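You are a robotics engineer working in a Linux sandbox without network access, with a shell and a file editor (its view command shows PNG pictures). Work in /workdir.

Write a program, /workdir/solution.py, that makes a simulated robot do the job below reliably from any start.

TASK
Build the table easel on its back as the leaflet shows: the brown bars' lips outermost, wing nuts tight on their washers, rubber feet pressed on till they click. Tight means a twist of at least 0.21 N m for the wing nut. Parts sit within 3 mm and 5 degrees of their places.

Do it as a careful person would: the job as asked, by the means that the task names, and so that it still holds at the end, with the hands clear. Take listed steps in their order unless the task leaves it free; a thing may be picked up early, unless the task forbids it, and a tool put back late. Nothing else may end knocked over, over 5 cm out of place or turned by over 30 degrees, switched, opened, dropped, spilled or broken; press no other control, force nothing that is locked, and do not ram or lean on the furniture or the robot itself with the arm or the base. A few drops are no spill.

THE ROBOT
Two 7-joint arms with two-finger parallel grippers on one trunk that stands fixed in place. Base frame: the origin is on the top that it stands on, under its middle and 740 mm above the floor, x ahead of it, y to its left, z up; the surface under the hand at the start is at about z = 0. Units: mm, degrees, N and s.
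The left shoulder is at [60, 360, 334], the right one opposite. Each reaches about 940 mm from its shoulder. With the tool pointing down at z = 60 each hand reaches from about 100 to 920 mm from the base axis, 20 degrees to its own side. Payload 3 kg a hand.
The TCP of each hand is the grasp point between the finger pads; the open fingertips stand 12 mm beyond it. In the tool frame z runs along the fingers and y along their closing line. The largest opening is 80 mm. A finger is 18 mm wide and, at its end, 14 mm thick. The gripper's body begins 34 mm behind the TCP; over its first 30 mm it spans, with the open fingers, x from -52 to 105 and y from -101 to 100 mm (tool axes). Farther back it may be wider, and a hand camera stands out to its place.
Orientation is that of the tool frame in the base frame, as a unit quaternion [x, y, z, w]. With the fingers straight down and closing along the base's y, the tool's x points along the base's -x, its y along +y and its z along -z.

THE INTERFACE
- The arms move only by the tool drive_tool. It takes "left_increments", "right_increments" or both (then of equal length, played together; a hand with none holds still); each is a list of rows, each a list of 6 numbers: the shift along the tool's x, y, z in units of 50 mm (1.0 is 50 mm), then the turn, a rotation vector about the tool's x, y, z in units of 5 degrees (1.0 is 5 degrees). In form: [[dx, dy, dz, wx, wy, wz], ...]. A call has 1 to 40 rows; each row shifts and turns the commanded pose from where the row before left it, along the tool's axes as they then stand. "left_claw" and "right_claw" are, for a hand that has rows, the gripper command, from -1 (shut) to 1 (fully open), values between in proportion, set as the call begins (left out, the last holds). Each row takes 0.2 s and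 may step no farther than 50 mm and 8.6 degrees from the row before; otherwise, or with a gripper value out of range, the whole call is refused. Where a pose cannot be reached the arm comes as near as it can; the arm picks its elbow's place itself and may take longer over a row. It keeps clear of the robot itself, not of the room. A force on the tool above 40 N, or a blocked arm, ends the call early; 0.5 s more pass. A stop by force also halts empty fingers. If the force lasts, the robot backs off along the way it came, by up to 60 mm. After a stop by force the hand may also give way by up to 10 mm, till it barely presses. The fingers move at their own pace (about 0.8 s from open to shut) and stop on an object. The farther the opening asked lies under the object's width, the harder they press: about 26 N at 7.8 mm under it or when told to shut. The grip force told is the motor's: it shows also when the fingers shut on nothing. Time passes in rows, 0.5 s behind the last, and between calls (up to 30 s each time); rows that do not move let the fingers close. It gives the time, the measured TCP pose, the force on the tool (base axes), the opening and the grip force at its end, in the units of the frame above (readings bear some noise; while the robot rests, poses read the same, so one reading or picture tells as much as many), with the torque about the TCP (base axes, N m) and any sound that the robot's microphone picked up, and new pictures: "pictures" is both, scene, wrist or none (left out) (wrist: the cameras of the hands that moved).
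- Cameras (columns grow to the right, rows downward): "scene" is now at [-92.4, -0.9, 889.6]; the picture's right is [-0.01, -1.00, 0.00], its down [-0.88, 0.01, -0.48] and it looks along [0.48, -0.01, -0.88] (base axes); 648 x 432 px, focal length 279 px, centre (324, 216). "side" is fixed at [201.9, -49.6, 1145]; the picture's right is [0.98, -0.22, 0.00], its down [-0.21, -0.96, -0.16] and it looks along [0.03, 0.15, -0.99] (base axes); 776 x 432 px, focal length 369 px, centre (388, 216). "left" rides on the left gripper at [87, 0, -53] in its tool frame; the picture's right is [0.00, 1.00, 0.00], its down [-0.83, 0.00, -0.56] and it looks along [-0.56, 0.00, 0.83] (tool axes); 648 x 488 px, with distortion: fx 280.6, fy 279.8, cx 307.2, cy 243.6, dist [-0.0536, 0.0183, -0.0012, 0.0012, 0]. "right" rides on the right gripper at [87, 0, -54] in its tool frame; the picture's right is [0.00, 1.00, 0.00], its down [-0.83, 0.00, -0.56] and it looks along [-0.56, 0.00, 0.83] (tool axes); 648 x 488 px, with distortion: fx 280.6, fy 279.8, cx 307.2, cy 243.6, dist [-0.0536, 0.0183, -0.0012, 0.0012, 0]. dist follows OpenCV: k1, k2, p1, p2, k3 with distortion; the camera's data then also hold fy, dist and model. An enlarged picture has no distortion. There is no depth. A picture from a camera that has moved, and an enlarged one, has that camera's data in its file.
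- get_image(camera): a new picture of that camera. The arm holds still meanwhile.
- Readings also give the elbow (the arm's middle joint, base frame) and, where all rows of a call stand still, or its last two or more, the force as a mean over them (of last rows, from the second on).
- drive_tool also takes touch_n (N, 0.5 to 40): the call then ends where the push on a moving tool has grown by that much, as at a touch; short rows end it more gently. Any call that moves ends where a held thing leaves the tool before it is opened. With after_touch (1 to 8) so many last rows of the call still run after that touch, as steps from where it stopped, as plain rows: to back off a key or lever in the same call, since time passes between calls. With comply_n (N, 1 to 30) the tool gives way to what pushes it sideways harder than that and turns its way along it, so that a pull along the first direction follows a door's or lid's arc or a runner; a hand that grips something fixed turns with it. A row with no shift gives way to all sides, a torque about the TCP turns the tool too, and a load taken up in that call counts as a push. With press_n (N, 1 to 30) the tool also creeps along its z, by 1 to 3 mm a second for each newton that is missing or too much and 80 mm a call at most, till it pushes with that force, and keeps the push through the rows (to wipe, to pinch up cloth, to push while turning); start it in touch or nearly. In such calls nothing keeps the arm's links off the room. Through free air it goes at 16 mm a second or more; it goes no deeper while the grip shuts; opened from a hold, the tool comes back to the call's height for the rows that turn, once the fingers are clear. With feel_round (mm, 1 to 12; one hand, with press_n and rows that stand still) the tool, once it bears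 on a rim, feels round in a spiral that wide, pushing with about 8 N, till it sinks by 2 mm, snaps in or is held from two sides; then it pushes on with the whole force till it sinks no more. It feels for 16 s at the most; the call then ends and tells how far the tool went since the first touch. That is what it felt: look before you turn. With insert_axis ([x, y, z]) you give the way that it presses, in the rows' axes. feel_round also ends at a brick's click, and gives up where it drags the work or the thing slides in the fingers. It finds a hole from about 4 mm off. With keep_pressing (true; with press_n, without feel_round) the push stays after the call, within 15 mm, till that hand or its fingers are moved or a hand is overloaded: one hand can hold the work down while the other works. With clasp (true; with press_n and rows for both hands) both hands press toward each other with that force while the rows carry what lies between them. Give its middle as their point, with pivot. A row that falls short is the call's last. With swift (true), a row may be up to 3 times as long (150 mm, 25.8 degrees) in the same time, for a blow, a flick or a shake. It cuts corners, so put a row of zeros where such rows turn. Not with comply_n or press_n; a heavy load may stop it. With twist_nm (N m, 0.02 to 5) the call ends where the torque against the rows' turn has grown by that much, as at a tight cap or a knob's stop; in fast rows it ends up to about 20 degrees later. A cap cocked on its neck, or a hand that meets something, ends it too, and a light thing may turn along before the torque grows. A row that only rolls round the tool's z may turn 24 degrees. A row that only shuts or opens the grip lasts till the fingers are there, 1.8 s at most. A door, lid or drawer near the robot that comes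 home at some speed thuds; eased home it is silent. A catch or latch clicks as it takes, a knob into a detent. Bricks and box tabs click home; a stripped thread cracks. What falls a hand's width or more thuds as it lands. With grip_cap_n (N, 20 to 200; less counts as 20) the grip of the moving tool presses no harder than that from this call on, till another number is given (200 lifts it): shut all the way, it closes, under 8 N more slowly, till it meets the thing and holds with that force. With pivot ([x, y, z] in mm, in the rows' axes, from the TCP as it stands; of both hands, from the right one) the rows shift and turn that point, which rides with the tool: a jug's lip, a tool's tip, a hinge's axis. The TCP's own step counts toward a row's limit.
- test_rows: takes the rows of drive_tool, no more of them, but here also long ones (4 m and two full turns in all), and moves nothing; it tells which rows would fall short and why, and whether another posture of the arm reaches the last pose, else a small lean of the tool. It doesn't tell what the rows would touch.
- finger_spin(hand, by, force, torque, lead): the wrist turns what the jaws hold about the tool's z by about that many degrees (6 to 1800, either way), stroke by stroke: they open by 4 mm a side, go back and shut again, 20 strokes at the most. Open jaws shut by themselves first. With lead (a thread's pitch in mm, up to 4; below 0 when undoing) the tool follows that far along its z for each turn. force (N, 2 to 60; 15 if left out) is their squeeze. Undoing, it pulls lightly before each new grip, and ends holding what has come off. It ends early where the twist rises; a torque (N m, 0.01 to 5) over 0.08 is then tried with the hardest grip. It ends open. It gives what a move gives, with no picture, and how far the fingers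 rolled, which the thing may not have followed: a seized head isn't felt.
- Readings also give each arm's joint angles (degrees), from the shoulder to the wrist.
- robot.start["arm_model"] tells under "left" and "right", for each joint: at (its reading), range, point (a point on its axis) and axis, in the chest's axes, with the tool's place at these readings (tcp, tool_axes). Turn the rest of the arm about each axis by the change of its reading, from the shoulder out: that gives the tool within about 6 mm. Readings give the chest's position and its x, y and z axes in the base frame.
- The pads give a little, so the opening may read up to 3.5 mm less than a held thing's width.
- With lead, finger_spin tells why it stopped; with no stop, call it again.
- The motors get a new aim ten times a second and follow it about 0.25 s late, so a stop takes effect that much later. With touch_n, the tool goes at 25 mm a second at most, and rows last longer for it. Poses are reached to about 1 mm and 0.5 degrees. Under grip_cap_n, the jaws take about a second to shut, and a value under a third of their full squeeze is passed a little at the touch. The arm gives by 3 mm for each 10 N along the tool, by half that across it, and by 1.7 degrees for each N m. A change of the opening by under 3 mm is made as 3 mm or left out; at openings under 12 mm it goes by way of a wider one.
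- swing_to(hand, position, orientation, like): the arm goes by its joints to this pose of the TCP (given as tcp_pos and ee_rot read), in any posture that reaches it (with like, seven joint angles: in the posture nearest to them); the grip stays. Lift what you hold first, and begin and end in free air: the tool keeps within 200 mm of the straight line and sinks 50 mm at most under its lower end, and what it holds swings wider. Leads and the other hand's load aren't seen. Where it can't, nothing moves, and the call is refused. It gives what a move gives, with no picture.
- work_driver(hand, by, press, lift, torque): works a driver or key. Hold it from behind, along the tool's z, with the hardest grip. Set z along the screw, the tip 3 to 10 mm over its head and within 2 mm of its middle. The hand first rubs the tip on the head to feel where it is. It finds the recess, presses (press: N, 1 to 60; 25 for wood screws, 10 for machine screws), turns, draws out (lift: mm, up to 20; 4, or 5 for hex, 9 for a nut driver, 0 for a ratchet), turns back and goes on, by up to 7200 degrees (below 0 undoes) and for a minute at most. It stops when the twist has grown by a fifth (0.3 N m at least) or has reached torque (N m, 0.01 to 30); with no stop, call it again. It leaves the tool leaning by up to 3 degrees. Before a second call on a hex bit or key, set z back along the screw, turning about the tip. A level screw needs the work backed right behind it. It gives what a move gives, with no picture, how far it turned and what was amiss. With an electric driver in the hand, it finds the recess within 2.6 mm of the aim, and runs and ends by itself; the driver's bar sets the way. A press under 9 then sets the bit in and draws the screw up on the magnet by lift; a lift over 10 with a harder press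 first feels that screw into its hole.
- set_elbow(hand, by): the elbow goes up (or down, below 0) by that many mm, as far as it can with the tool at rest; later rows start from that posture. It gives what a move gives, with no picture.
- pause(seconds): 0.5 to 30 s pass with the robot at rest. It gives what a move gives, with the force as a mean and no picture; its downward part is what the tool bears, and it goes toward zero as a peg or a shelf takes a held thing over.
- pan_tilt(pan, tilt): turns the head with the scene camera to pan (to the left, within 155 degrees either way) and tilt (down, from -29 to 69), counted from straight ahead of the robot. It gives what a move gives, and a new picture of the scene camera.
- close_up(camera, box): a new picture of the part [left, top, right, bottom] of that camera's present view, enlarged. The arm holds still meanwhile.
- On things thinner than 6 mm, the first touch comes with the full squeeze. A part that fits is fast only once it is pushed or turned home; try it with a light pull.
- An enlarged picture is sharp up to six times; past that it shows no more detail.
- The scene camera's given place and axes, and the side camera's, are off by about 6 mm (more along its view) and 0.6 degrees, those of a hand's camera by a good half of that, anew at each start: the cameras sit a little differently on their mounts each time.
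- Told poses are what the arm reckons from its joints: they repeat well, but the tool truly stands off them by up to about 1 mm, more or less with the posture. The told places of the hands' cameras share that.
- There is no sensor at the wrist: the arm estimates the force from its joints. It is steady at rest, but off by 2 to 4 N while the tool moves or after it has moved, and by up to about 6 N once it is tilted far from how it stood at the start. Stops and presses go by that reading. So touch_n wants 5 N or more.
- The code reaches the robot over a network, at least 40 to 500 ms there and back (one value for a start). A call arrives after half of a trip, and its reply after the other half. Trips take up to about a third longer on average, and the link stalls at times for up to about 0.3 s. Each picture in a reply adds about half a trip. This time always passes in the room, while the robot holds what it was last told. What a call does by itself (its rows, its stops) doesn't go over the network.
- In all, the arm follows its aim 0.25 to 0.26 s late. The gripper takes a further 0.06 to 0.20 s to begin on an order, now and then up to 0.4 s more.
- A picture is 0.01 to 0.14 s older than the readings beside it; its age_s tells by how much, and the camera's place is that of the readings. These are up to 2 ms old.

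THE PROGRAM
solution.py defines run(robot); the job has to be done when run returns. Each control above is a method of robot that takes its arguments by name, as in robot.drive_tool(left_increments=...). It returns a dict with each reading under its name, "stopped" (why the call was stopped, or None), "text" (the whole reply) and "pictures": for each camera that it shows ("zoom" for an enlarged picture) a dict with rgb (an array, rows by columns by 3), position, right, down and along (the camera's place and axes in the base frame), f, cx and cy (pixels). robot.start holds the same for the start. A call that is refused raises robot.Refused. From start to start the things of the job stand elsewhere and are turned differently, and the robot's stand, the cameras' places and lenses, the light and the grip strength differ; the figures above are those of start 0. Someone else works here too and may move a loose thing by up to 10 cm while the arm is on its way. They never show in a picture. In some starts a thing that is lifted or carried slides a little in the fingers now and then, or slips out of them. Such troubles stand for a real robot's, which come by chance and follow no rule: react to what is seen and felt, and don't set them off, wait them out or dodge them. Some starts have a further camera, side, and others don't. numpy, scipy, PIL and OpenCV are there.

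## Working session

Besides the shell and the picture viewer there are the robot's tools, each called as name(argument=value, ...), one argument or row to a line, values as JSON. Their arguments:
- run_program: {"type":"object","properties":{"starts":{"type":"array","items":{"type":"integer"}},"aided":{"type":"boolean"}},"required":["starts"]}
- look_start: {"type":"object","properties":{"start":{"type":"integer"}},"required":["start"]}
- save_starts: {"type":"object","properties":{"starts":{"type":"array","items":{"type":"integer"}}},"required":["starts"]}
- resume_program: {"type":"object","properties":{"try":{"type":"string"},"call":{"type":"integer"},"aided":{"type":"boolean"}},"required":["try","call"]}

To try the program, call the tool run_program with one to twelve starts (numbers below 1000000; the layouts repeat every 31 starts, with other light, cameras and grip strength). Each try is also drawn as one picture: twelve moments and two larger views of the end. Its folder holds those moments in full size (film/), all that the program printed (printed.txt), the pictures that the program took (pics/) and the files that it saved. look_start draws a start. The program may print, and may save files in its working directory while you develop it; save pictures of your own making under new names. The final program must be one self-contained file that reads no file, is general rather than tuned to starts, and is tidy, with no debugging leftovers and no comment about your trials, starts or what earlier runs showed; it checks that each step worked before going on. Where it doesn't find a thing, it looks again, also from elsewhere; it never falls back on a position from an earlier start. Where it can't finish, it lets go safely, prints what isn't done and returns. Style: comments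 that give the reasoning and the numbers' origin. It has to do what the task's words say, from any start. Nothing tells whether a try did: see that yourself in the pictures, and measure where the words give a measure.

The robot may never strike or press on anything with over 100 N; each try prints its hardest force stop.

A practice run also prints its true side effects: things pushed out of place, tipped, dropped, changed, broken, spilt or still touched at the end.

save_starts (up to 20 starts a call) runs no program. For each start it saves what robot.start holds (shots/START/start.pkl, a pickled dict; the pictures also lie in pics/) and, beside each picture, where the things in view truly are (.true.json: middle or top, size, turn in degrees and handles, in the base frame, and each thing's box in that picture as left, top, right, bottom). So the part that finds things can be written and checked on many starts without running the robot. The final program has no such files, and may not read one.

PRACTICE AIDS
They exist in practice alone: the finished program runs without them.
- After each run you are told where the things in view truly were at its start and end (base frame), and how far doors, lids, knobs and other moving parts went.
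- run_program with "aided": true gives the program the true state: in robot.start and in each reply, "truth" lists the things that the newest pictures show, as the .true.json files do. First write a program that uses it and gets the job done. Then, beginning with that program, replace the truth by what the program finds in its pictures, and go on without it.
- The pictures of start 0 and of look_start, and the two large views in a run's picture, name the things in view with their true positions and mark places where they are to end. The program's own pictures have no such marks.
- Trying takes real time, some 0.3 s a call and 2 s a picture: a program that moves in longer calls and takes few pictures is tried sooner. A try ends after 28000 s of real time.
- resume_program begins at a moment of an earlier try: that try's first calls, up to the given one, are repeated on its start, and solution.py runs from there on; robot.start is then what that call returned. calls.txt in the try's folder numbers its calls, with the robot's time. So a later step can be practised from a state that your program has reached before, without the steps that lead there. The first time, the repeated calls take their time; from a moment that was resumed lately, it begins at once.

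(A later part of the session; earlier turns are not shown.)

```bash
cd /workdir && cat src/g_bench.py
```

```text
# ---------------------------------------------------------------- what lies where

# Each hand surveys from 400 mm up, over the leaflets. Tilted by 27 degrees at x = 380, its camera sees the table
# from the robot's plinths to the wall; the second row of stations is for what the fingers or a leaflet hid.
STATIONS = [(380, {"left": (560, 330, 100), "right": (-130, -360, -590, -800)}),
            (540, {"right": (-245, -475, -705, -15), "left": (215, 445)})]
LIKELY = 0.55       # a lower score is not taken for a part
CELL = 4
GRID = np.dstack([*np.indices(MAP_SIZE // CELL), np.zeros(MAP_SIZE // CELL)]) * CELL + (*MAP_CORNER + CELL / 2, 0)
ROBOT_FEET = [lathe([(r + 2, 0), (r + 2, z + r)], shift(x, y)) for x, y, z, r in np.vstack([PLINTHS, POST[:2]])]
LEVELS = (0, BOARD_TOP, PLY, FRAME_TOP, FRAME_TOP + PLY, BAR_TOP)      # on which a small part can lie


def bears(beds, point, within):
    """Whether the map of heights beds has this point's level somewhere so near to it."""
    return (abs(beds.height(point + lathe([(within, 0), (within / 3, 0)], sides=8)) - point[2]) < 1.5).any()


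def footprint(solids, grow=0, size=GRID.shape[:2]):
    return stencil(size, [(corners[:, :2] - MAP_CORNER) / CELL - 0.5 for corners in solids], grow)


def chart(mat, parts, sights):
    """The lasting obstacles, and the mask of the table, from the cells where the mat and where parts were seen.

    sights lists, for each picture, the camera's place and the cells in view.
    """
    labels, _ = ndimage.label(cv2.morphologyEx(mat, cv2.MORPH_OPEN, disc(4)))
    wide = np.isin(labels, 1 + np.flatnonzero(np.bincount(labels.ravel())[1:] > 1500))
    table = stencil(mat.shape, [np.argwhere(wide)])
    far, left = GRID[table > 0].max(0)[:2]
    tall = [np.array([(-1, 0, 0, far)]), np.array([(0, -1, 0, left)])]      # the walls, a little beyond the mat

    # A leaflet is a rectangle without mat that has mat before it and beside it.
    covered, size = 1 - mat, (120, 150)
    origin = shift(*MAP_CORNER + (35 * CELL, 75 * CELL))
    for _ in range(3):
        found = []
        for yaw in range(-30, 31, 2):
            T = origin @ turn("z", yaw)
            inside = footprint([carry(T, TENT)], size=size)
            beside = footprint([carry(T, block(-14, 90, -224, 224, 0, 0))], size=size) > inside
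            score, at = slide(np.pad(covered, ((0, 0), (0, 75)), constant_values=1), inside, beside)
            found.append((score, shift(*at * CELL) @ T))
        score, T = max(found, key=lambda find: find[0])
        note("tent", round(score, 2), T[:2, 3], heading(T[:, 0]))  #DBG
        if score < 0.68:
            break
        tall.append(ConvexHull(carry(T, TENT)).equations)
        covered[footprint([carry(T, TENT)], 3) > 0] = 0
    # Whatever else hides the mat, the robot's own feet aside, is taken to be about as high as it is wide.
    # That does not go for cells that no picture showed, as behind a leaflet.
    clutter = covered & cv2.erode(table, disc(2)) & ~parts & ~footprint(ROBOT_FEET, 8)
    cells = np.nonzero(clutter)
    clutter[cells] = np.any([in_view[cells] & ~np.any([hidden(eye, GRID[cells], faces - (0, 0, 0, 15)) for faces in tall[2:]], 0)
                             for eye, in_view in sights], 0)
    heights = np.zeros(mat.shape, np.uint8)
    for radius, height in ((0, 22), (4, 60), (7, 150), (23, 255)):
        heights[cv2.dilate(cv2.erode(clutter, disc(radius)), disc(1.4 * radius + 1)) > 0] = height
    return Space(heights.repeat(CELL, 0).repeat(CELL, 1), tall).plus(ROBOT_FEET), table.repeat(CELL, 0).repeat(CELL, 1)


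class Part:
    def __init__(self, kind, shape, T, score=1.0):
        self.kind, self.shape, self.T, self.score = kind, shape, T, score

    def at(self, T):
        return Part(self.kind, self.shape, T, self.score)

    @property
    def middle(self):
        return carry(self.T, self.shape.middle)

    @property
    def solids(self):
        return self.shape.at(self.T)

    @property
    def floor(self):
        return carry(self.T, self.shape.corners)[:, 2].min()

    @property
    def rolled(self):
        """Whether this is a stick that does not lie on its broad side."""
        return self.kind in STICKS and abs(roll_of(self.T)) > 25

    @property
    def sure(self):
        """True parts score from 0.78, shiny ones and a half-built easel from 0.68; a paint pan up to 0.72 as a foot."""
        return self.score > (0.66 if self.kind in ("washer", "nut") or self.shape is not SHAPES[self.kind] else 0.76)

    def pieces(self, *inks):
        return [solid for solid, ink in zip(self.solids, self.shape.inks) if ink in inks]


class Bench:
    """What is known of the table: the lasting obstacles and the loose parts."""

    def __init__(self, link):
        self.arms = link.arms
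        self.parts, self.kit = [], dict(KIT)    # kit counts what should lie about
        self.shapes = dict(SHAPES)              # the frame's grows as the easel is built
        self.table, self.board_way = None, np.zeros(2)
        # The cells where this survey has seen the mat or a part, and where any survey has.
        self.mat_seen, self.parts_seen, self.bare = np.zeros((3, *GRID.shape[:2]), np.uint8)
        self.sights, self.felt = [], []         # felt lists the obstacles that only a touch has shown
        # Till the first survey, anything ahead may be as tall as a leaflet.
        self.room = Space().plus([np.array(block(350, 850, -1100, 1100, 0, 255))])

    def of_kind(self, kind):
        return [part for part in self.parts if part.kind == kind]

    def lacks(self, kind):
        return sum(part.sure for part in self.of_kind(kind)) < self.kit.get(kind, 0)

    def solids(self, without=()):
        return [solid for part in self.parts if part not in without for solid in part.solids]

    def space(self, *without):
        return self.room.plus(self.solids(without) + self.felt)

    def on_table(self, points):
        cells = np.clip((points[:, :2] - MAP_CORNER).astype(int), 0, MAP_SIZE - 1)
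        return self.table[cells[:, 0], cells[:, 1]].all()

    def supports(self, view, point, kind, beds):
        """Where a part that shows at this point may rest; a small one on its perch, or on any of the levels in beds."""
        def at(level):
            return view.ground(view.project(point), level + SHAPES[kind].middle[2]) - (0, 0, SHAPES[kind].middle[2])

        if kind not in SMALL:
            return [np.r_[point[:2], 0]]
        if kind == "washer" and any(norm(carry(board.T, PERCHES) - at(PERCH_TOP)).min() < 10 for board in self.of_kind("board")):
            return [at(PERCH_TOP)]
        return [at(level) for level in LEVELS if bears(beds, at(level), 12)] or [at(0)]

    def make_out(self, view, shapes, point, reach, others):
        """The Part of one of these shapes that a close view shows near point, among the other parts; or None."""
        def sighted(rest):
            seen = identify(view, shapes, rest, reach, beds)
            # Seen from one side, a small part fits about as well at a level where nothing is under it.
            afloat = seen.kind in SMALL and rest[2] in LEVELS and not bears(beds, (*carry(seen.T, shapes[seen.kind].middle)[:2], rest[2]), 4)
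            return seen._replace(score=seen.score - 0.2 * afloat)

        kind, solids = next(iter(shapes)), [solid for part in others for solid in part.pieces("wood", "board")]
        beds = Space().plus(solids, 0)
        view.known = [solid for part in others if part.kind in WOOD for solid in part.solids]
        if kind in SMALL:
            view.screens = [ConvexHull(solid).equations + (0, 0, 0, 0.5) for solid in solids
                            if norm(np.clip(point, solid.min(0), solid.max(0)) - point) < 60]
        seen = max(map(sighted, self.supports(view, point, kind, beds)), key=lambda seen: seen.score)
        tag(view, "clue", kinds=list(shapes), point=point, reach=reach, kind=seen.kind, T0=seen.T, T1=seen.T, score=seen.score, count=len(self.shapes["frame"].solids))  #DBG
        note("seen", list(shapes), np.round(point), round(reach), seen.kind, round(seen.score, 2), *([] if seen.T is None else [round(lean(seen.T)), seen.T[:3, 3], round(heading(seen.T[:, 2]))]), level=1 if seen.score > 0.4 else 2)  #DBG
        if seen.score < LIKELY:
            return None
        T = seen.T
        if seen.kind == "board":
            # The board's outline is the same end for end; the washers show on which side the perches are.
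            def washers(T):
                spots = carry(T, PERCHES[:, None] + [(6, 0, 1.6), (-6, 0, 1.6)])
                return sample(view.inked("grey"), view.project(spots)).sum() + 0.3 * T[:2, 0] @ self.board_way
            T = max((T, T @ turn("z", 180)), key=washers)
            self.board_way = T[:2, 0]
        elif seen.kind == "washer":
            T = flat(*T[:3, 3], heading(self.board_way))
        return Part(seen.kind, self.shapes[seen.kind], T, seen.score)

    def candidates(self, ink, radius, least):
        """The shapes, by kind, that a blob of this ink and radius may show at least this share of."""
        return {kind: shape for kind, shape in self.shapes.items()
                if shape.colour == ink and (self.lacks(kind) or kind == "foot")
                and (least if kind in STICKS else 0.45) < radius / shape.radius < (2.2 if kind in WOOD else 1.9)}

    def scan(self, arm, within, least):
        """Take in the whole view, and look closely at each unknown blob within that far to the side."""
        view, tried = arm.look(), []
        if arm.mat is None:
            arm.mat = view.mat = mat_colour(view.rgb)
            if arm.mat is None:
                return
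        tag(view, "station")  #DBG
        for _ in range(40):
            sure = [part for part in self.parts if part.sure]
            beds = [solid for part in sure for solid in part.pieces("wood", "pale")]
            known = [solid for part in sure if part.kind != "board" for solid in part.pieces(None, "hole", "steel", "grey", "brass", "black")]
            # A small part that has fallen may lie on wood.
            strays = [SHAPES[kind].colour for kind in SMALL if self.lacks(kind) and self.table is not None]
            for ink, blob in clues(view, known, beds, strays):
                outline = view.ground(np.argwhere(blob)[:, ::-1], 10)
                centre, radius = cv2.minEnclosingCircle(outline[:, :2].astype(np.float32))
                # The height of a small part is not known before the board is.
                shapes = self.candidates(ink, radius, least) if ink in ("board", "wood") or least < 0.5 or not self.lacks("board") else None
                if shapes and abs(centre[1] - view.T[1, 3]) < within and all(norm(np.subtract(centre, c)) > 3 for c in tried):
                    break
            else:
                break
            tried.append(centre)
            unseen = max(max(shape.radius for shape in shapes.values()) - radius, 0)
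            close = arm.look((*centre, 10), radius + 15 + unseen)
            close.blob = outline
            part = self.make_out(close, shapes, (*centre, 10), 8 + max(radius / 2, unseen), sure)
            if part and (part.sure or not view.paint(beds)[blob > 0].any()):
                rivals = [other for other in self.parts if other.shape.colour == part.shape.colour
                          and norm(other.middle - part.middle) < max(10, 0 if other.sure else part.shape.radius / 3)]
                if all(part.score > other.score for other in rivals):
                    self.parts = [other for other in self.parts if other not in rivals] + [part]
        pixels = view.project(GRID)
        in_view = view.inside(pixels) & (sample(view.paint(view.hiders, 5), pixels) == 0)
        self.sights.append((view.T[:3, 3], in_view))
        self.mat_seen |= (sample(cv2.erode(view.inked("mat"), disc(1)), pixels) > 0.5) & in_view
        self.parts_seen |= footprint([solid for part in self.parts if part.sure for solid in part.solids], 4)

    def redraw(self):
        self.bare |= self.mat_seen | self.parts_seen
        self.room, self.table = chart(self.mat_seen, self.parts_seen | footprint(self.solids(), 4), self.sights)

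    def survey(self):
        """Look over the whole table afresh, till the kit is complete."""
        space = self.space()
        self.parts, self.sights, self.mat_seen[:], self.parts_seen[:] = [], [], 0, 0
        for arm in self.arms.values():
            arm.go(at_least(arm.aim, 400))
        for row, (x, stations) in enumerate(STATIONS):
            for hand, y in [(hand, y) for hand in stations for y in stations[hand]]:
                # Stations at the right end are left out where no mat has been seen so far out.
                on_table = y > -500 or self.mat_seen[GRID[..., 1] < y + 100].sum() > 100
                plan = on_table and (row == 0 or any(map(self.lacks, KIT))) and space.plan(hand, [down((x, y, 400), 180, 27)])
                if plan:
                    arm = self.arms[hand]
                    arm.travel(space, plan)
                    if arm.mount is MOUNT:
                        arm.calibrate()
                    self.scan(arm, 260, 0.25 if row else 0.5)
            self.redraw()
            space = self.space()
            if not any(map(self.lacks, KIT)):
                break

    def overlook(self, point, heights):
        """Bring an empty hand to where its camera looks down on a point. Gives that arm, or None."""
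        space = self.space()
        hands = sorted((hand for hand in HANDS if self.arms[hand].load is None), key=lambda hand: norm(SHOULDER[hand] - point))
        poses = [down((x, point[1], z), 180, 27) for z in heights for x in (point[0] + 60, 380)]
        plan = next(filter(None, (space.plan(hand, [T]) for T in poses if space.takes(raised(T, -CRUISE), 80) for hand in hands)), None)
        if plan:
            self.arms[plan.hand].travel(space, plan)
            self.arms[plan.hand].grip(80)
        return plan and self.arms[plan.hand]

    def search(self, point):
        """Look again from above at everything within 150 mm of this point, and from elsewhere if something is missing."""
        stale = [part for part in self.parts if norm((part.middle - point)[:2]) < 150]
        held = [arm.load.kind for arm in self.arms.values() if arm.load]
        for step in ((0, 0, 0), (70, 110, 0), (70, -110, 0)):
            arm = self.overlook(np.add(point, step), (260, 330, 400))
            if arm:
                self.parts = [part for part in self.parts if part not in stale or part.kind == "frame"]
                for frame in set(stale) & set(self.parts):
                    with suppress(Trouble):     # it is then dropped, and the scan finds it
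                        self.measure(arm, frame)
                stale = []
                self.scan(arm, 400, 0.25)
                if not any(self.lacks(kind) for kind in KIT if kind not in held):
                    break
        self.redraw()

    def measure(self, arm, part, view=None):
        """Look again where a part lies. Raises Trouble if it is gone."""
        view = view or arm.look(part.middle, part.shape.radius + 15)
        others = [other for other in self.parts if other is not part and other.sure]
        seen = None if part.kind in WOOD else self.make_out(view, {part.kind: part.shape}, part.middle, 15, others)
        T, support = refine(view, part.shape, part.T, np.array([10, 10, 0, 0, 0, 3.0]))
        if part.kind in WOOD:
            # Shadows and a grazing view cost the easel up to half of its edges; a wrong fit would also have moved it.
            least = 0.7 if part.kind in STICKS else 0.42 if norm(untwist(inv(part.T) @ T)) < 4 else 0.56
            tag(view, "locate", kind=part.kind, T0=part.T, T1=T, score=support, count=len(part.shape.solids))  #DBG
            note("locate", part.kind, "%.2f" % support, carry(T, part.shape.middle) - part.middle)  #DBG
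            seen = (Part(part.kind, part.shape, T, max(part.score, 0.8)) if support > least
                    else self.make_out(view, {part.kind: part.shape}, part.middle, 15, others))
        elif support > 0.7 and seen and seen.score < part.score - 0.05 and abs(lean(seen.T) - lean(part.T)) > 20:
            seen = part.at(T)       # a poorer view does not overrule how it was seen to lie
        # Something black that only half looks like a foot is left alone, unless it has come to lie where nothing else was.
        if not seen or (part.kind == "foot" and not seen.sure and not self.bare[footprint(seen.solids) > 0].all()):
            self.parts.remove(part)
            raise Trouble(f"the {part.kind} was not where it had been", part.middle)
        part.T, part.score = seen.T, seen.score

    def locate(self, arm, part, view=None):
        """As measure, and raises Trouble if the plans made for the part are void."""
        before = part.at(part.T)
        self.measure(arm, part, view)
        if norm(part.middle - before.middle) > 15 or abs(lean(part.T) - lean(before.T)) > 20:
            raise Trouble(f"the {part.kind} had been moved")
```

```bash
cd /workdir && cat src/h_grasp.py
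```

```text
# ---------------------------------------------------------------- grasps

# held is the part's pose in the tool frame; width is the opening that the fingers should stop at.
# Only a firm grasp places the part in the fingers well enough to fit it.
Grasp = namedtuple("Grasp", "tool held opening width cost firm")
# Close to the table the hand can tilt this far before its camera or its body touches.
TILT_RANGE = (-36, 55)
TILTS = (0, 20, -20, 36, -36, 54)
# Where each piece of wood may be taken, along its x and nearest to its balance first, and its width there.
WOOD_GRIPS = {"frame": ((0, -25, 25), 22), "mast": ((20, -15, 55, 100, -55), 20), "leg": ((-15, 15, -45, 45, -70), 18),
              "ledge": ((0, 30, -30, 62, -62), 24), "bar": ((0, 20, -20), 24)}


def tip_depth(tilt):
    """How far the fingertips' lowest corner is under the TCP."""
    return 12 * np.cos(np.radians(tilt)) + 9 * abs(np.sin(np.radians(tilt)))


def pinch(point, tips, yaw, tilt):
    """The tool over point, with the fingertips' lowest corner at the height tips.

    Past a tilt of 37 degrees that corner would lie ahead of the point, so the tool stands back.
    """
    back = max(0, 12 * np.sin(np.radians(tilt)) - 9 * np.cos(np.radians(tilt)))
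    return flat(*point[:2], tips + tip_depth(tilt), yaw) @ down((-back, 0, 0), 0, tilt)


def squared_to(T, tool):
    """The pose of a round part, turned about its own axis so that its y lies along the closing line."""
    return T @ turn("z", heading(T[:3, :3].T @ tool[:3, 1]) - 90)


def shows_hole(shape, held):
    """Whether the hand's camera looks into one of a held stick's holes, by which it tells where the stick sits."""
    T = inv(MOUNT) @ held
    return any(abs(y) < 0.7 * z and -T[:3, 2] @ (x, y, z) > 0.6 * norm((x, y, z)) for x, y, z in carry(T, shape.holes))


def pinches(part):
    """(tool, the part's pose, width, cost) for each way to take a part as it lies."""
    T, floor = part.T, part.floor
    if part.kind in WOOD:
        spots, width = WOOD_GRIPS[part.kind]
        for (rank, x), yaw, tilt in itertools.product(enumerate(spots), () if part.rolled else (0, 180), TILTS):
            tool = pinch((x, 0), 2, yaw, tilt)
            blind = part.kind in STICKS and not shows_hole(part.shape, inv(tool))
            yield T @ tool, T, width, 0.4 * rank + (tilt / 22) ** 2 + 2.5 * blind
    elif part.kind == "washer":
        # The fingers close along the row of perches, and reach 3 mm under the washer if there is room.
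        perched = floor > BOARD_TOP + 4
        for yaw, tilt in itertools.product(range(0, 360, 30), (0, 12, -12, 24, -24, 36, -36) if perched else (0,)):
            tool = pinch(part.middle, floor - (3 + abs(tilt) / 12) * perched, heading(T[:, 0]) + yaw, tilt)
            yield tool, squared_to(T, tool), 17, 2 * abs(np.cos(np.radians(yaw))) * perched + abs(tilt) / 8
    elif part.kind == "nut" and abs(T[2, 1]) < 0.55:
        # By the boss, with the wings between the pads.
        boss = carry(T, (0, 0, NUT_BOSS / 2))
        for side, tilt in itertools.product((90, -90), TILTS):
            tool = pinch(boss, max(boss[2] - 2, floor + 1), heading(T[:, 1]) + side, tilt)
            yield tool, T, 12, np.degrees(np.arccos(np.clip(-tool[:3, 2] @ T[:3, 2], -1, 1))) / 10
    elif part.kind == "nut":
        # A nut on its side is taken by the wings' tips, with the fingers square to the wings.
        for tilt in (-28, -36, -20):
            yield pinch(carry(T, (0, 0, 13)), floor, heading(T[:, 2]), tilt), T, NUT_SPAN, abs(tilt + 28) / 8
    elif 45 < lean(T) < 135:
        # A lying foot: the pads stay 4 mm behind its mouth, so as to stay off the leg's shoulder.
        for tilt in TILTS:
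            ahead = 9 * np.cos(np.radians(tilt)) + 12 * max(np.sin(np.radians(tilt)), 0)
            tool = pinch(carry(T, (0, 0, 4 + ahead)), floor + 2, heading(-T[:, 2]), tilt)
            yield tool, squared_to(T, tool), 16, abs(tilt - 30) / 20
    else:
        # A standing foot is taken with the hand tilted fully one way, so that it lies level at full tilt the other way.
        for yaw, tilt in itertools.product(range(0, 360, 30), TILTS):
            tool = pinch(part.middle, floor + 4.5, yaw, tilt)
            yield tool, squared_to(T, tool), 16, abs(tilt) / 40


def nip(part, tool):
    """By how much the pads fail to reach 3 mm past the core of a small part, which would then squirt out of them."""
    core = {"nut": [(0, 0, 3), (0, 0, 6), (11, 0, 10), (-11, 0, 10)], "foot": [(0, 0, z) for z in (3, 10, 17)]}
    x, _, z = carry(inv(tool) @ part.T, core.get(part.kind, np.zeros((0, 3)))).T
    return np.maximum(np.maximum(abs(x) - 6, z - 9), 0).min(initial=9 * (part.kind in core))


def makeshifts(part):
    """As pinches, for a part in a cramped place or on its side: holds that will do to bring it out into the open."""
    T, shape = part.T, part.shape
    # A hold is a point of the part, the hand's yaw against it, the fingertips' height over its floor, and a cost.
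    holds = []
    if part.kind in STICKS:
        holds = [(shape.middle + (share * (shape.radius - 12), 0, 0), yaw, 2, 2 * abs(share))
                 for share in np.linspace(-1, 1, 9) for yaw in (0, 180)]
        if part.kind in ("ledge", "bar") and not part.rolled:       # by its lip
            lip = {"ledge": (0, 20, -20, 38, -38), "bar": (0,)}[part.kind]
            holds += [((x, 8, 0), yaw, PLY + 2, 1 + abs(x) / 20) for x in lip for yaw in (0, 180) + (90, 270) * (part.kind == "bar")]
    elif part.kind in ("nut", "foot"):
        # From any side; a part that stands may also be taken high up, with the fingertips over the board's edge.
        holds = [(shape.middle, yaw, lift, (yaw % 90 > 0) + lift / 10)
                 for yaw in range(0, 360, 15) for lift in (1, BOARD_TOP + 2)[:1 + (abs(T[2, 2]) > 0.95)]]
    for point, yaw, lift, cost in holds:
        way = flat(*carry(T, point)[:2], 0, heading(T[:, 0 if abs(T[2, 0]) < 0.5 else 1]) + yaw)
        slab = carry(inv(way) @ T, shape.cloud)
        slab = slab[abs(slab[:, 0]) < 9.5]              # what comes between the pads
        tips = slab[:, 2].min() + lift
        across = slab[slab[:, 2] > tips + 2, 1]
        # The hand can also stand back from a small part, and take it with one edge of its pads or a nut by one wing;
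        # or it can stand aside, and draw the part in as it shuts.
        stances = [(0, 0)]
        if part.kind in SMALL:
            stances += [(5, 0), (-5, 0), (0, 12), (0, -12), (0, 22), (0, -22)]
        if part.kind == "nut" and T[2, 2] > 0.95 and (yaw + 15) % 180 <= 30:
            stances += [(11, 0), (-11, 0), (15, 0), (-15, 0)]
        for (back, aside), tilt in itertools.product(stances if len(across) else (), TILTS):
            tool = pinch(carry(way, (back, (across.min() + across.max()) / 2 + aside, 0)), tips, heading(way[:, 0]), tilt)
            yield (tool, shift(*aside * way[:3, 1]) @ T, max(round(np.ptp(across)), 6) + 2 * abs(aside),
                   cost + abs(tilt) / 25 + abs(back) / 3 + abs(aside) / 2 + (np.ptp(across) < 6) + 2 * nip(part, tool))


def grasps(part, space, firm=True):
    """The ways to take a part that there is room for, plainest first; with the fingers well open if they can be."""
    found = []
    for tool, T, width, cost in (pinches if firm else makeshifts)(part):
        room = next((room for room in (16, 9) if width + room <= 80 and space.takes(raised(tool, 1), width + room)), None)
        if room:
            found.append(Grasp(tool, inv(tool) @ T, width + room, width, cost + (16 - room) / 5, firm))
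    return sorted(found, key=lambda grasp: grasp.cost)


@lru_cache(None)
def sample_loads(kind):
    """How a part that lies in its plain way will sit in the hand, to plan for steps ahead."""
    if kind is None:
        return [None]
    part = Part(kind, SHAPES[kind], shift(z=PERCH_TOP * (kind == "washer")))
    tilts = (-36, 54) if kind == "foot" else (0, 0) if kind in WOOD else (0,)
    found = grasps(part, Space())
    return [part.at([grasp.held for grasp in found if abs(grasp.tool[2, 0] - np.sin(np.radians(tilt))) < 0.01][index * (tilt == 0)])
            for index, tilt in enumerate(tilts)]


def landing(load, T, leeway=12):
    """The tool's pose that sets its load down as at T, as nearly as the hand can tilt; None if not within leeway."""
    wanted = T @ inv(load.T)
    yaw = heading(wanted[:, 1]) + 90
    along = flat(0, 0, 0, yaw)[:3, 0]
    tilt = np.clip(np.degrees(np.arctan2(wanted[:3, 2] @ along, -wanted[2, 2])), *TILT_RANGE)
    tool = down((0, 0, 0), yaw, tilt)
    part = load.at(tool @ load.T)
    # A nut rights itself from 47 degrees, where its weight passes over the boss's rim.
    if norm(untwist(inv(T) @ part.T)[3:]) > max(leeway, 40 * (load.kind == "nut")):
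        return None
    lowest = min(carry(part.T, part.shape.corners)[:, 2].min(), -tip_depth(tilt))
    return shift(*(load.at(T).middle - part.middle)[:2], -lowest) @ tool


def preferred(options, good, most):
    """The first good one among so many options, or else the very first; None if there is none."""
    first = None
    for option in itertools.islice(options, most):
        if good(option):
            return option
        first = first or option
    return first


Pick = namedtuple("Pick", "part grasp plan cost")


class Handler:
    """Takes parts up and sets them down, with whichever hand can."""

    def __init__(self, link, bench):
        self.arms, self.bench = link.arms, bench
        self.tries = 0          # how often the step in hand has failed
        self.barred = []        # the picks that have failed since the last one that worked

    def whim(self):
        """A random addition to a plan's cost, so that what keeps failing is tried in other ways."""
        return CHANCE.random() * 1.5 * self.tries

    def picks(self, part, useful=lambda hand, load: True, space=None, firm=True):
        """The picks that there is room for and that an arm can reach, plainest first."""
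        space = space or self.bench.space()
        hands = sorted(HANDS, key=lambda hand: norm(SHOULDER[hand] - part.middle))
        options = itertools.product(grasps(part, space, firm)[:300], (0,) if firm else (0, 6), hands)
        for grasp, slack, hand in sorted(options, key=lambda option: option[0].cost + option[1] / 2):
            tool = grasp.tool
            if any(pick.plan.hand == hand and norm(untwist(inv(tool) @ pick.grasp.tool) / (1, 1, 1, 2, 2, 2)) < 12 for pick in self.barred):
                continue
            # From the hover the camera sees the part past the fingertips; a lowered camera needs more height.
            ways = [[raised(tool, 100 if part.kind in WOOD or tool[2, 0] < -0.1 else 52), tool]]
            # Close to its own base an arm has no room to hover, and comes in from farther out.
            outside = shift(*70 * outward(tool)) @ raised(tool, 100)
            if not firm and space.takes(raised(outside, -50), grasp.opening):
                ways.append([outside, raised(tool, 56), tool])
            if useful(hand, part.at(grasp.held)):
                plan = next(filter(None, (space.plan(hand, poses, slack=slack) for poses in ways)), None)
                if plan:
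                    yield Pick(part, grasp, plan, grasp.cost + plan.cost + slack / 2)

    def close_on(self, arm, tool, least, most, floor=0):
        """Lower the open fingers to tool and shut them on something of a width in that range."""
        # Where the fingertips have to go right down to what the part lies on, they feel for it.
        skim = abs(carry(tool, hand_points(0))[:, 2].min() - floor) < 0.8
        arm.sink(raised(tool, -4 * skim), 7, 4)
        if arm.pose[2, 3] > tool[2, 3] + 2.5:
            raise Trouble("something was in the fingers' way", tool[:3, 3])
        if skim:
            arm.aim = arm.pose
            arm.rise(0.5)
        arm.grip(0)
        note("grip", arm.opening, least, most, (arm.pose - tool)[:3, 3])  #DBG
        if not least < arm.opening < most:
            raise Trouble("the fingers did not close on the part as they should", tool[:3, 3])

    def take(self, pick):
        """Carry out a pick; gives the arm, with the part lifted."""
        def unlike(grasp):
            return norm(untwist(inv(pick.grasp.tool) @ grasp.tool)) + abs(grasp.opening - pick.grasp.opening) / 4

        part, before, arm = pick.part, pick.part.middle, self.arms[pick.plan.hand]
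        self.barred.append(pick)
        arm.travel(self.bench.space(), pick.plan)
        arm.grip(pick.grasp.opening)
        self.bench.locate(arm, part)
        # Two looks differ by a mm or two, and that must not undo a pick for which there was just room.
        for space in [self.bench.space()] + [Space()] * int(norm(part.middle - before) < 4):
            grasp = min(grasps(part, space, pick.grasp.firm), key=unlike, default=None)
            if grasp and unlike(grasp) < 20:
                break
        else:
            raise Trouble(f"the {part.kind} lies otherwise than it seemed")
        bend = [raised(grasp.tool, 56)] * (len(pick.plan.poses) > 2)
        if not arm.passes(*bend, grasp.tool):
            raise Stuck(f"the {arm.hand} arm cannot get at the {part.kind}")
        arm.go(*bend, raised(grasp.tool, 30), opening=min(grasp.opening, pick.grasp.opening + 2))
        # A nut that is taken by its wings' tips may roll over, and then hangs by its boss just as well.
        exact = grasp.firm and grasp.width != NUT_SPAN
        self.close_on(arm, grasp.tool, grasp.width - 3.5 if exact else EMPTY, grasp.width + 3.5, part.floor)
        # The fingers centre and square the part; only the tool's misses along x and z remain.
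        miss = (inv(arm.pose) @ grasp.tool)[:3, 3]
        arm.load = part.at(shift(miss[0], 0, miss[2]) @ grasp.held)
        if part.kind in WOOD:
            # Wood that someone has moved along its length since the last look fills the fingers just the same.
            held, support = arm.measure_load(arm.look(carry(arm.pose, (30, 0, 0)), 300), (10, 3, 1, 1, 1.5, 2), (5, 3, 1.5, 0.8))
            if support < 0.45:
                arm.load = None
                raise Trouble(f"the {part.kind} does not sit in the fingers as it should", part.middle)
            arm.load.T = held
        self.bench.parts.remove(part)
        self.barred.clear()
        away = bend + pick.plan.poses[:1] if bend else [at_least(arm.aim, LOW)]
        arm.go(*[raised(arm.aim, by) for by in (6, 13, 22)], *away, step=20)
        return arm

    def hold(self, frame, *plans):
        """Grip one of the easel's sticks at the last pose of one of these plans, and stay there."""
        arm = self.arms[plans[0].hand]
        grip = inv(frame.T) @ arm.travel(self.bench.space(), *plans).poses[-1]
        arm.grip(34)
        self.bench.locate(arm, frame)
        arm.go(raised(frame.T @ grip, 30))
        self.close_on(arm, frame.T @ grip, 15, 22)
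        arm.anchored = True
        return arm

    @staticmethod
    def stays_low(space, pick, plan):
        """Whether plain rows, low over the table, lead from a pick to a plan."""
        hand, grasp = plan.hand, pick.grasp
        router = Router(space, hand, grasp.width, pick.part.at(grasp.held), parked_posture(OTHER[hand]))
        return any(router.by_rows(pick.plan.path[-1], grasp.tool, plan, (LOW, 105)))

    def drop_plan(self, space, hand, load, T, leeway=12):
        tool = landing(load, T, leeway)
        if tool is not None and space.takes(raised(tool, 1), 50):
            return space.plan(hand, [at_least(raised(tool, 40), LOW), tool])
        return None

    def set_down(self, arm, plan, T):
        """Lower an arm's load till it touches, let go, and look how it has come to lie."""
        arm.travel(self.bench.space(), plan)
        tool, part = plan.poses[-1], arm.load.at(T)
        arm.go(raised(tool, 36))
        # A load that hangs askew touches early; some more push brings it level, or at least no harm.
        if not arm.sink(raised(tool, 6), 7):
            arm.sink(raised(tool, -4), 6, 1.7)
        elif part.kind in SMALL and self.tries < 6:
            self.bench.felt.append(lathe([(35, 0), (35, 30)], shift(*tool[:2, 3])))
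            raise Trouble("something lay where a part was to be set down")
        else:
            arm.sink(tool, 10, 2)
        note("set down", part.kind, (arm.pose - tool)[:3, 3])  #DBG
        arm.aim = arm.pose
        arm.let_go()
        self.bench.parts.append(part)
        arm.go(at_least(raised(arm.aim, 40), LOW + 20), step=15)
        self.bench.measure(arm, part)

    def free_poses(self, part, near, rests=None):
        """Poses on the mat with room for a part and the fingers round it, nearest to a point first."""
        space = self.bench.space(part)
        rests = [part.shape.resting(rest) for rest in rests or [np.eye(4)] + [turn("y", 87), turn("y", -87)] * (part.kind == "foot")]
        ring = np.vstack([carry(rests[0], part.shape.cloud) * (1, 1, 0) + step for step in lathe([(28, 0)], sides=8)])
        spots = np.array(list(itertools.product(range(210, 470, 40), range(-800, 600, 40)))) + CHANCE.uniform(-20, 20, 2)
        for spot_xy, yaw in itertools.product(spots[norm(spots - near[:2]).argsort()], range(0, 360, 45)):
            T = flat(*spot_xy, 0, yaw)
            if self.bench.on_table(carry(T, ring)) and space.headroom(T, ring)[0] >= 0:
                yield from (T @ rest for rest in rests)

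    def move(self, part, poses, wanted=lambda T: True):
        """Move a part to the first of these poses that is wanted and that a hand can bring it to. Tells whether it did."""
        space, poses, picks = self.bench.space(part), list(itertools.islice(poses, 600)), []
        for rest in {tuple(T[2, :3].round(1)): T for T in poses[:3]}.values():      # each way to lie asks for its own picks
            firm, makeshift = (self.picks(part, lambda _, load: landing(load, rest) is not None, firm=firm) for firm in (True, False))
            picks += list(itertools.islice(firm, 10)) or itertools.islice(makeshift, 10)
        picks.sort(key=lambda pick: pick.cost + self.whim() + 9 * (not pick.grasp.firm))

        def options():
            for T in poses if picks else ():
                plans = ((pick, self.drop_plan(space, pick.plan.hand, part.at(pick.grasp.held), T), T) for pick in picks)
                found = list(itertools.islice((option for option in plans if option[1]), 2))
                yield from found if found and wanted(T) else ()

        option = preferred(options(), lambda option: self.stays_low(space, *option[:2]), 10 if part.kind in WOOD else 4)
        if option:
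            pick, plan, T = option
            note("move", part.kind, pick.plan.hand, T[:3, 3], heading(T[:, 0]), "" if pick.grasp.firm else "makeshift %d/%d slack %d" % (pick.grasp.width, np.degrees(np.arcsin(pick.grasp.tool[2, 0])), pick.plan.slack))  #DBG
            arm = self.take(pick)
            self.set_down(arm, self.drop_plan(space, arm.hand, arm.load, T) or plan, T)
        return bool(option)

    def put_aside(self, arm):
        """Set down whatever an arm carries, at the nearest free spot: in its plain way, or else in any way."""
        space = self.bench.space()
        ways = [None, *[[rest] for rest in RESTS[arm.load.kind][1:]], [turn("x", roll_of(arm.aim @ arm.load.T))]]
        for leeway, rests in itertools.product((12, 35, 180), ways):
            for T in itertools.islice(self.free_poses(arm.load, arm.aim[:3, 3], rests), 400):
                plan = self.drop_plan(space, arm.hand, arm.load, T, leeway)
                if plan:
                    return self.set_down(arm, plan, T)
        raise Trouble("there was no room to set a part down")

    def sweep_plan(self, part):
        """A plan to tip a stick that lies on its side back on its broad side, with the inside of one open finger."""
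        space, corners = self.bench.space(part), carry(part.T, part.shape.corners)
        along = flat(0, 0, 0, heading(part.T[:, 0]))
        push = along[:3, 1] * np.sign(roll_of(part.T))
        if space.headroom([shift(*by * push) @ part.T for by in (0, 15, 30)], part.shape.cloud).min() < -1:
            return None
        # The lip of a bar that lies on its outer side would swing up against a finger in the middle.
        clear = {"ledge": 56, "bar": 23}.get(part.kind, 0) * (roll_of(part.T) < 0)
        behind = ((part.middle - corners) @ push).max()
        for x, yaw, tilt, hand in itertools.product(CHANCE.permutation([clear, -clear]), (0, 180), TILTS[:3], HANDS):
            point = part.middle + x * along[:3, 0] + (36 - behind) * push
            start = pinch(point, corners[:, 2].max() - 4, heading(along[:, 0]) + yaw, tilt)
            end = shift(*(2 * behind + 12) * push) @ start
            plan = space.takes(start, 80) and space.takes(end, 80) and space.plan(hand, [raised(start, 90), start, end, raised(end, 70)], 1)
            if plan:
                return plan
        return None

    def topple(self, part):
        """Tip a stick over, if there is room to. Tells whether there was."""
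        plan = self.sweep_plan(part)
        if plan:
            arm, before = self.arms[plan.hand], part.middle
            note("move", "topple " + part.kind, plan.hand, part.middle, roll_of(part.T))  #DBG
            arm.travel(self.bench.space(), plan)
            arm.grip(80)
            self.bench.locate(arm, part)
            _, start, end, above = (shift(*part.middle - before) @ T for T in plan.poses)
            arm.go(raised(start, 25))
            if arm.sink(start, 7) or arm.sink(end, 8):
                raise Trouble("something was in the fingers' way", part.middle)
            arm.go(above, step=15)
            self.bench.search(part.middle)
        return bool(plan)
```

```bash
cd /workdir && cat src/j_job.py
```

```text
# ---------------------------------------------------------------- the job

def label(hand, load):
    """A key that is the same where a part sits alike in the same hand."""
    return hand, None if load is None else (load.T.round(1) + 0.0).tobytes()


def plain_offers(kind):
    """As Job.offers, for a part that has first been set down where it is easily taken."""
    return [list(itertools.product(HANDS, sample_loads(kind)))]


class Job(Handler):
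    def __init__(self, robot):
        link = Link(robot)
        super().__init__(link, Bench(link))
        self.done = 0           # how many of the steps are
        self.spoilt = []        # the places of the easel at which the step in hand got stuck

    def find(self, kind):
        """The loose parts of a kind, the surest first; if none is known, the whole table is looked over again."""
        if not self.bench.of_kind(kind):
            self.bench.survey()
        parts = self.bench.of_kind(kind)
        if not parts:
            raise Trouble(f"no {kind} is to be seen")
        return [part for part in parts if part.sure] or sorted(parts, key=lambda part: -part.score)

    @property
    def frame(self):
        return self.find("frame")[0]

    def advance(self, by):
        """Count the step in hand as done (by 1), or the one before it as undone (by -1)."""
        kind = STEPS[self.done + min(by, 0)].kind
        if kind:
            self.bench.kit[kind] -= by
        self.done, self.tries, self.spoilt = self.done + by, 0, []
        self.bench.shapes["frame"] = easel(self.done)
        for frame in self.bench.of_kind("frame"):
            frame.shape = easel(self.done)

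    def site(self, index=None, F=None, without=()):
        """The room as it will be at a step, with the easel at F."""
        index, F = self.done if index is None else index, self.frame.T if F is None else F
        used_up = {step.kind for step in STEPS[self.done:index + 1]} - {step.kind for step in STEPS[index + 1:]}
        loose = self.bench.space(*without, *[part for part in self.bench.parts if part.kind in used_up | {"frame"}])
        return Site(F, loose, loose.plus(easel(index).at(F)))

    def offers(self, kind):
        """For each loose part of a kind, the plainest ways in which it can sit in a hand, as (hand, load)."""
        step, space, found = next(step for step in STEPS if step.kind == kind), self.bench.space(self.frame), []
        for part in self.find(kind) if self.bench.of_kind(kind) else ():
            picks = {}
            for pick in self.picks(part, lambda hand, load: step.suits(load) and label(hand, load) not in picks, space):
                picks[label(pick.plan.hand, part.at(pick.grasp.held))] = pick
                if len(picks) == 5:
                    break
            found.append([(pick.plan.hand, part.at(pick.grasp.held)) for pick in picks.values()
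                          if pick.cost < min(pick.cost for pick in picks.values()) + 2.5] or plain_offers(kind)[0])
        return found or plain_offers(kind)

    def lasts(self, F, most, limit, offers, quorum):
        """How many of the coming steps, up to most, can be done with the easel at F and no more awkwardly than limit.

        quorum is all or any: with which of the parts that are on offer a step has to be possible.
        """
        def able(hand, load):
            if label(hand, load) not in known:
                way = step.way(site, hand, load)
                known[label(hand, load)] = way and max(plan.cost for plan in way if plan) < limit
            return known[label(hand, load)]

        for count, step in enumerate(STEPS[self.done:self.done + most]):
            site, known = self.site(self.done + count, F), {}
            if not quorum(any(itertools.starmap(able, offer)) for offer in offers(step.kind)):
                return count
        return most

    def workplaces(self):
        """Free poses for the easel, from the middle of the strip that both arms reach outward."""
        space, shape, yaw_now = self.bench.space(self.frame), easel(self.done), heading(self.frame.T[:, 0])
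        outline = np.vstack([shape.cloud[::3] * (1, 1, 0) + step for step in lathe([(12, 0)], sides=4)])
        spots = sorted(itertools.product(range(200, 480, 25), range(-600, 440, 40), range(0, 360, 30)),
                       key=lambda s: abs(s[0] - 305) / 60 + abs(s[1]) / 100 + abs(wrap(s[2] - yaw_now)) / 200)
        # The finished easel must leave room for a hand at each small part that still has to be taken up.
        middle = shift(350)
        finished = Space().plus(easel(len(STEPS)).at(middle), 6)
        tools = [[pick.grasp.tool for pick in itertools.islice(self.picks(part, space=space), 8)]
                 for part in self.bench.parts if part.kind in SMALL]
        for x, y, yaw in spots:
            T = flat(x, y, 0, yaw)
            if (space.headroom(T, outline)[0] >= 0 and self.bench.on_table(carry(T, outline))
                    and all(any(finished.takes(middle @ inv(T) @ raised(tool, 1), 30) for tool in some) for some in tools if some)):
                yield T

    def make_room(self, stuck):
        """Move the easel, if the work is stuck or cannot go on where it lies, to where the most steps can be done."""
        step, left, now = STEPS[self.done], len(STEPS) - self.done, self.frame.T
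        stage = sum(other.stage == step.stage for other in STEPS[self.done:])
        # Before a stage begins all of it should be possible; later the next step will do.
        wanted = stage if STEPS[self.done - 1].stage != step.stage else 1
        offers, self.spoilt = lru_cache(None)(self.offers), self.spoilt + [now] * stuck
        for limit, on_offer, quorum in ((2.5, offers, all), (4, offers, any), (MOST_AWKWARD, offers, any), (MOST_AWKWARD, plain_offers, any)):
            # A move has to be worth it, so the place where it lies is judged more leniently.
            least = 0 if stuck else self.lasts(now, wanted, limit + 1.5, on_offer, quorum if step.kind == "washer" else any)
            if least == wanted:
                return
            places, best, terms = [], least, (on_offer, quorum)
            for F in itertools.islice(self.workplaces(), 400):
                fresh = all(norm(untwist(inv(T) @ F)) > 25 for T in [now, *self.spoilt])
                count = self.lasts(F, left, limit, *terms) if fresh else 0
                if count > max(best - 2, least):
                    # It will be set down a few mm off, and that must not matter.
                    for off in (4, -4):
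                        count = self.lasts(shift(off, off) @ F, count, limit + 1, *terms)
                    places += [(count, F)] * (count > least)
                    best = max(best, count)
                if best >= min(left, stage + 6) or sum(count >= stage for count, _ in places) > 5:
                    break
            if self.move(self.frame, [F for _, F in sorted(places, key=lambda place: -place[0])]) or least:
                return
        self.barred.clear()
        raise Trouble("no place was found for the easel")

    def deliveries(self, step, part):
        """(pick, way) for the picks after which the same hand can do the step."""
        site, ways = self.site(without=[part]), {}

        def way(hand, load):
            if label(hand, load) not in ways:
                ways[label(hand, load)] = step.way(site, hand, load)
            return ways[label(hand, load)]

        return ((pick, way(pick.plan.hand, part.at(pick.grasp.held))) for pick in self.picks(part, way))

    def improve(self, step, part, goal):
        """Bring a part that cannot be used as it lies one move nearer to that. Tells whether it did."""
        near = (goal + part.middle) / 2 + (80, 0, 0)
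        if part.rolled:
            return self.topple(part) or self.move(part, self.free_poses(part, near, [turn("x", roll_of(part.T))]),
                                                  lambda T: self.sweep_plan(part.at(T)))
        if self.move(part, self.free_poses(part, near), lambda T: any(self.deliveries(step, part.at(T)))):
            return True
        # One that lies on its side in a cramped place first has to come out of there as it lies.
        return lean(part.T) > 30 and self.move(part, self.free_poses(part, near, [part.T]), lambda T: any(self.picks(part.at(T))))

    def uncover(self, part):
        """Move a loose neighbour that keeps the hands off a part. Tells whether there was one."""
        for other in sorted(self.bench.parts, key=lambda other: norm(other.middle - part.middle)):
            if (other is not part and other.kind not in ("frame", "board") and other.sure
                    and norm(other.middle - part.middle) < other.shape.radius + part.shape.radius + 60
                    and any(self.picks(part, space=self.bench.space(other), firm=False))):
                spots = self.free_poses(other, other.middle, [other.T] if lean(other.T) > 30 else None)
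                if self.move(other, (T for T in spots if norm(T[:3, 3] - part.middle) > other.shape.radius + part.shape.radius + 90)):
                    return True
        return False

    def fetch(self, step):
        """Take up a part for the step, and give the way to do it. A part that lies badly is first set down better."""
        def reached(space):
            return any(any(self.picks(part, space=space, firm=firm)) for part in parts for firm in (True, False))

        for _ in range(6):
            goal = carry(self.frame.T, step.place[:3, 3])
            parts = sorted(self.find(step.kind), key=lambda part: norm(part.middle - goal))
            for part in parts:
                options = sorted(itertools.islice(self.deliveries(step, part), 4), key=lambda o: o[0].cost + o[1].plan.cost + self.whim())
                if options:
                    space = self.bench.space(part)
                    pick, way = preferred(options, lambda o: self.stays_low(space, o[0], o[1].plan), 4)
                    note("fetch", step.name, pick.plan.hand, part.middle, "costs %.1f %.1f %.1f" % (pick.grasp.cost, pick.plan.cost, way.plan.cost))  #DBG
                    self.take(pick)
                    return way
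            if any(self.improve(step, part, goal) for part in parts):
                continue
            if self.barred:
                self.barred.clear()
            elif (not self.lasts(self.frame.T, 1, MOST_AWKWARD, plain_offers, any)
                  or (reached(self.bench.space(self.frame)) and not reached(self.bench.space()))):
                self.make_room(True)
            elif not any(map(self.uncover, parts)):
                break
        raise Trouble(f"no {step.kind} could be reached", parts[0].middle)

    def recover(self, trouble):
        """Get both hands up, look again where things may have changed, and set down what the hands carry."""
        for arm in self.arms.values():
            arm.aim, arm.anchored = arm.pose, False
            if arm.load is None and arm.aim[2, 3] < LOW:
                arm.let_go(8)
            with suppress(Stuck):       # as far as it gets will do
                arm.go(at_least(arm.aim, LOW + 14), step=10)
        if trouble.point is not None:
            self.check_landing(trouble.point)
            self.bench.search(trouble.point)
        for arm in self.arms.values():
            if arm.load is not None:
                self.put_aside(arm)

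    def check_landing(self, point):
        """A part that left the fingers near its place may have gone on all the same."""
        step = STEPS[self.done]
        if self.bench.lacks(step.kind) and self.bench.of_kind("frame") and not any(arm.load for arm in self.arms.values()):
            goal = carry(self.frame.T, step.place[:3, 3])
            arm = norm((goal - point)[:2]) < SHAPES[step.kind].radius + 30 and self.bench.overlook(goal, (130, 180, 260))
            if arm:
                self.bench.measure(arm, self.frame)
                if step.sight(arm, self.frame.T) is not None:
                    self.advance(1)

    def tidy(self, step):
        """See to it that a part for the step is known, and that none lies loose on the easel."""
        if step.kind and not self.bench.of_kind(step.kind):
            self.bench.survey()
        if step.kind in SMALL and not self.bench.of_kind(step.kind):    # it may have rolled under the easel
            was = self.frame.middle
            self.move(self.frame, (F for F in self.workplaces() if norm(F[:3, 3] - was) > 150))
            self.bench.search(was)
        under = Space().plus(self.frame.solids)
        for part in [part for part in self.bench.parts if part.floor > PLY and part.sure and under.height(part.middle)]:
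            self.move(part, self.free_poses(part, part.middle + (80, 0, 0)))

    def do(self, step):
        self.tidy(step)
        self.make_room(self.tries // 3 > len(self.spoilt))      # after every third failure a step is tried in another place
        if step.kind:
            way = self.fetch(step)
        else:
            ways = [step.way(self.site(), hand, None) for hand in HANDS]
            way = min(filter(None, ways), key=lambda way: way.plan.cost + way.holder.cost + self.whim(), default=None)
            if not way:
                raise Trouble("there was no room to turn a nut")
        step.carry_out(self, way)
        self.advance(1)

    def build(self):
        """Do the steps in order, with up to 12 tries for each and 60 troubles in all. Gives the one that stopped the work, if any did."""
        trouble, troubles = None, 0
        while self.done < len(STEPS) and self.tries < 12 and troubles < 60:
            try:
                if trouble:
                    self.recover(trouble)
                elif self.bench.table is not None:
                    note("STEP", STEPS[self.done].name)  #DBG
                    self.do(STEPS[self.done])
                else:
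                    self.bench.survey()
                trouble = None
            except (Trouble, ValueError, cv2.error) as caught:      # a picture that no fit can use is a failed try as well
                note("TROUBLE", caught)  #DBG
                points = [getattr(event, "point", None) for event in (caught, trouble)]
                # What was not looked at again after the last trouble still has to be.
                trouble = Trouble(str(caught), next((point for point in points if point is not None), None))
                troubles, self.tries = troubles + 1, self.tries + 1
        return trouble

    def stand_back(self):
        """Set down what the hands still carry, and take them well clear."""
        for action in (lambda: self.recover(Trouble("")), *[lambda a=arm: a.park(self.bench.space()) for arm in self.arms.values()]):
            try:
                action()
            except Trouble as trouble:
                print(f"While standing back, {trouble}.")


def run(robot):
    job = Job(robot)
    try:
        trouble = job.build()
    finally:
        job.stand_back()
    if trouble:
        print(f"Stopped because {trouble}. Not done:", ", ".join(step.name for step in STEPS[job.done:]))
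    else:
        print("The easel is built.")
    note("RESULT", job.done, len(STEPS), trouble)  #DBG
```

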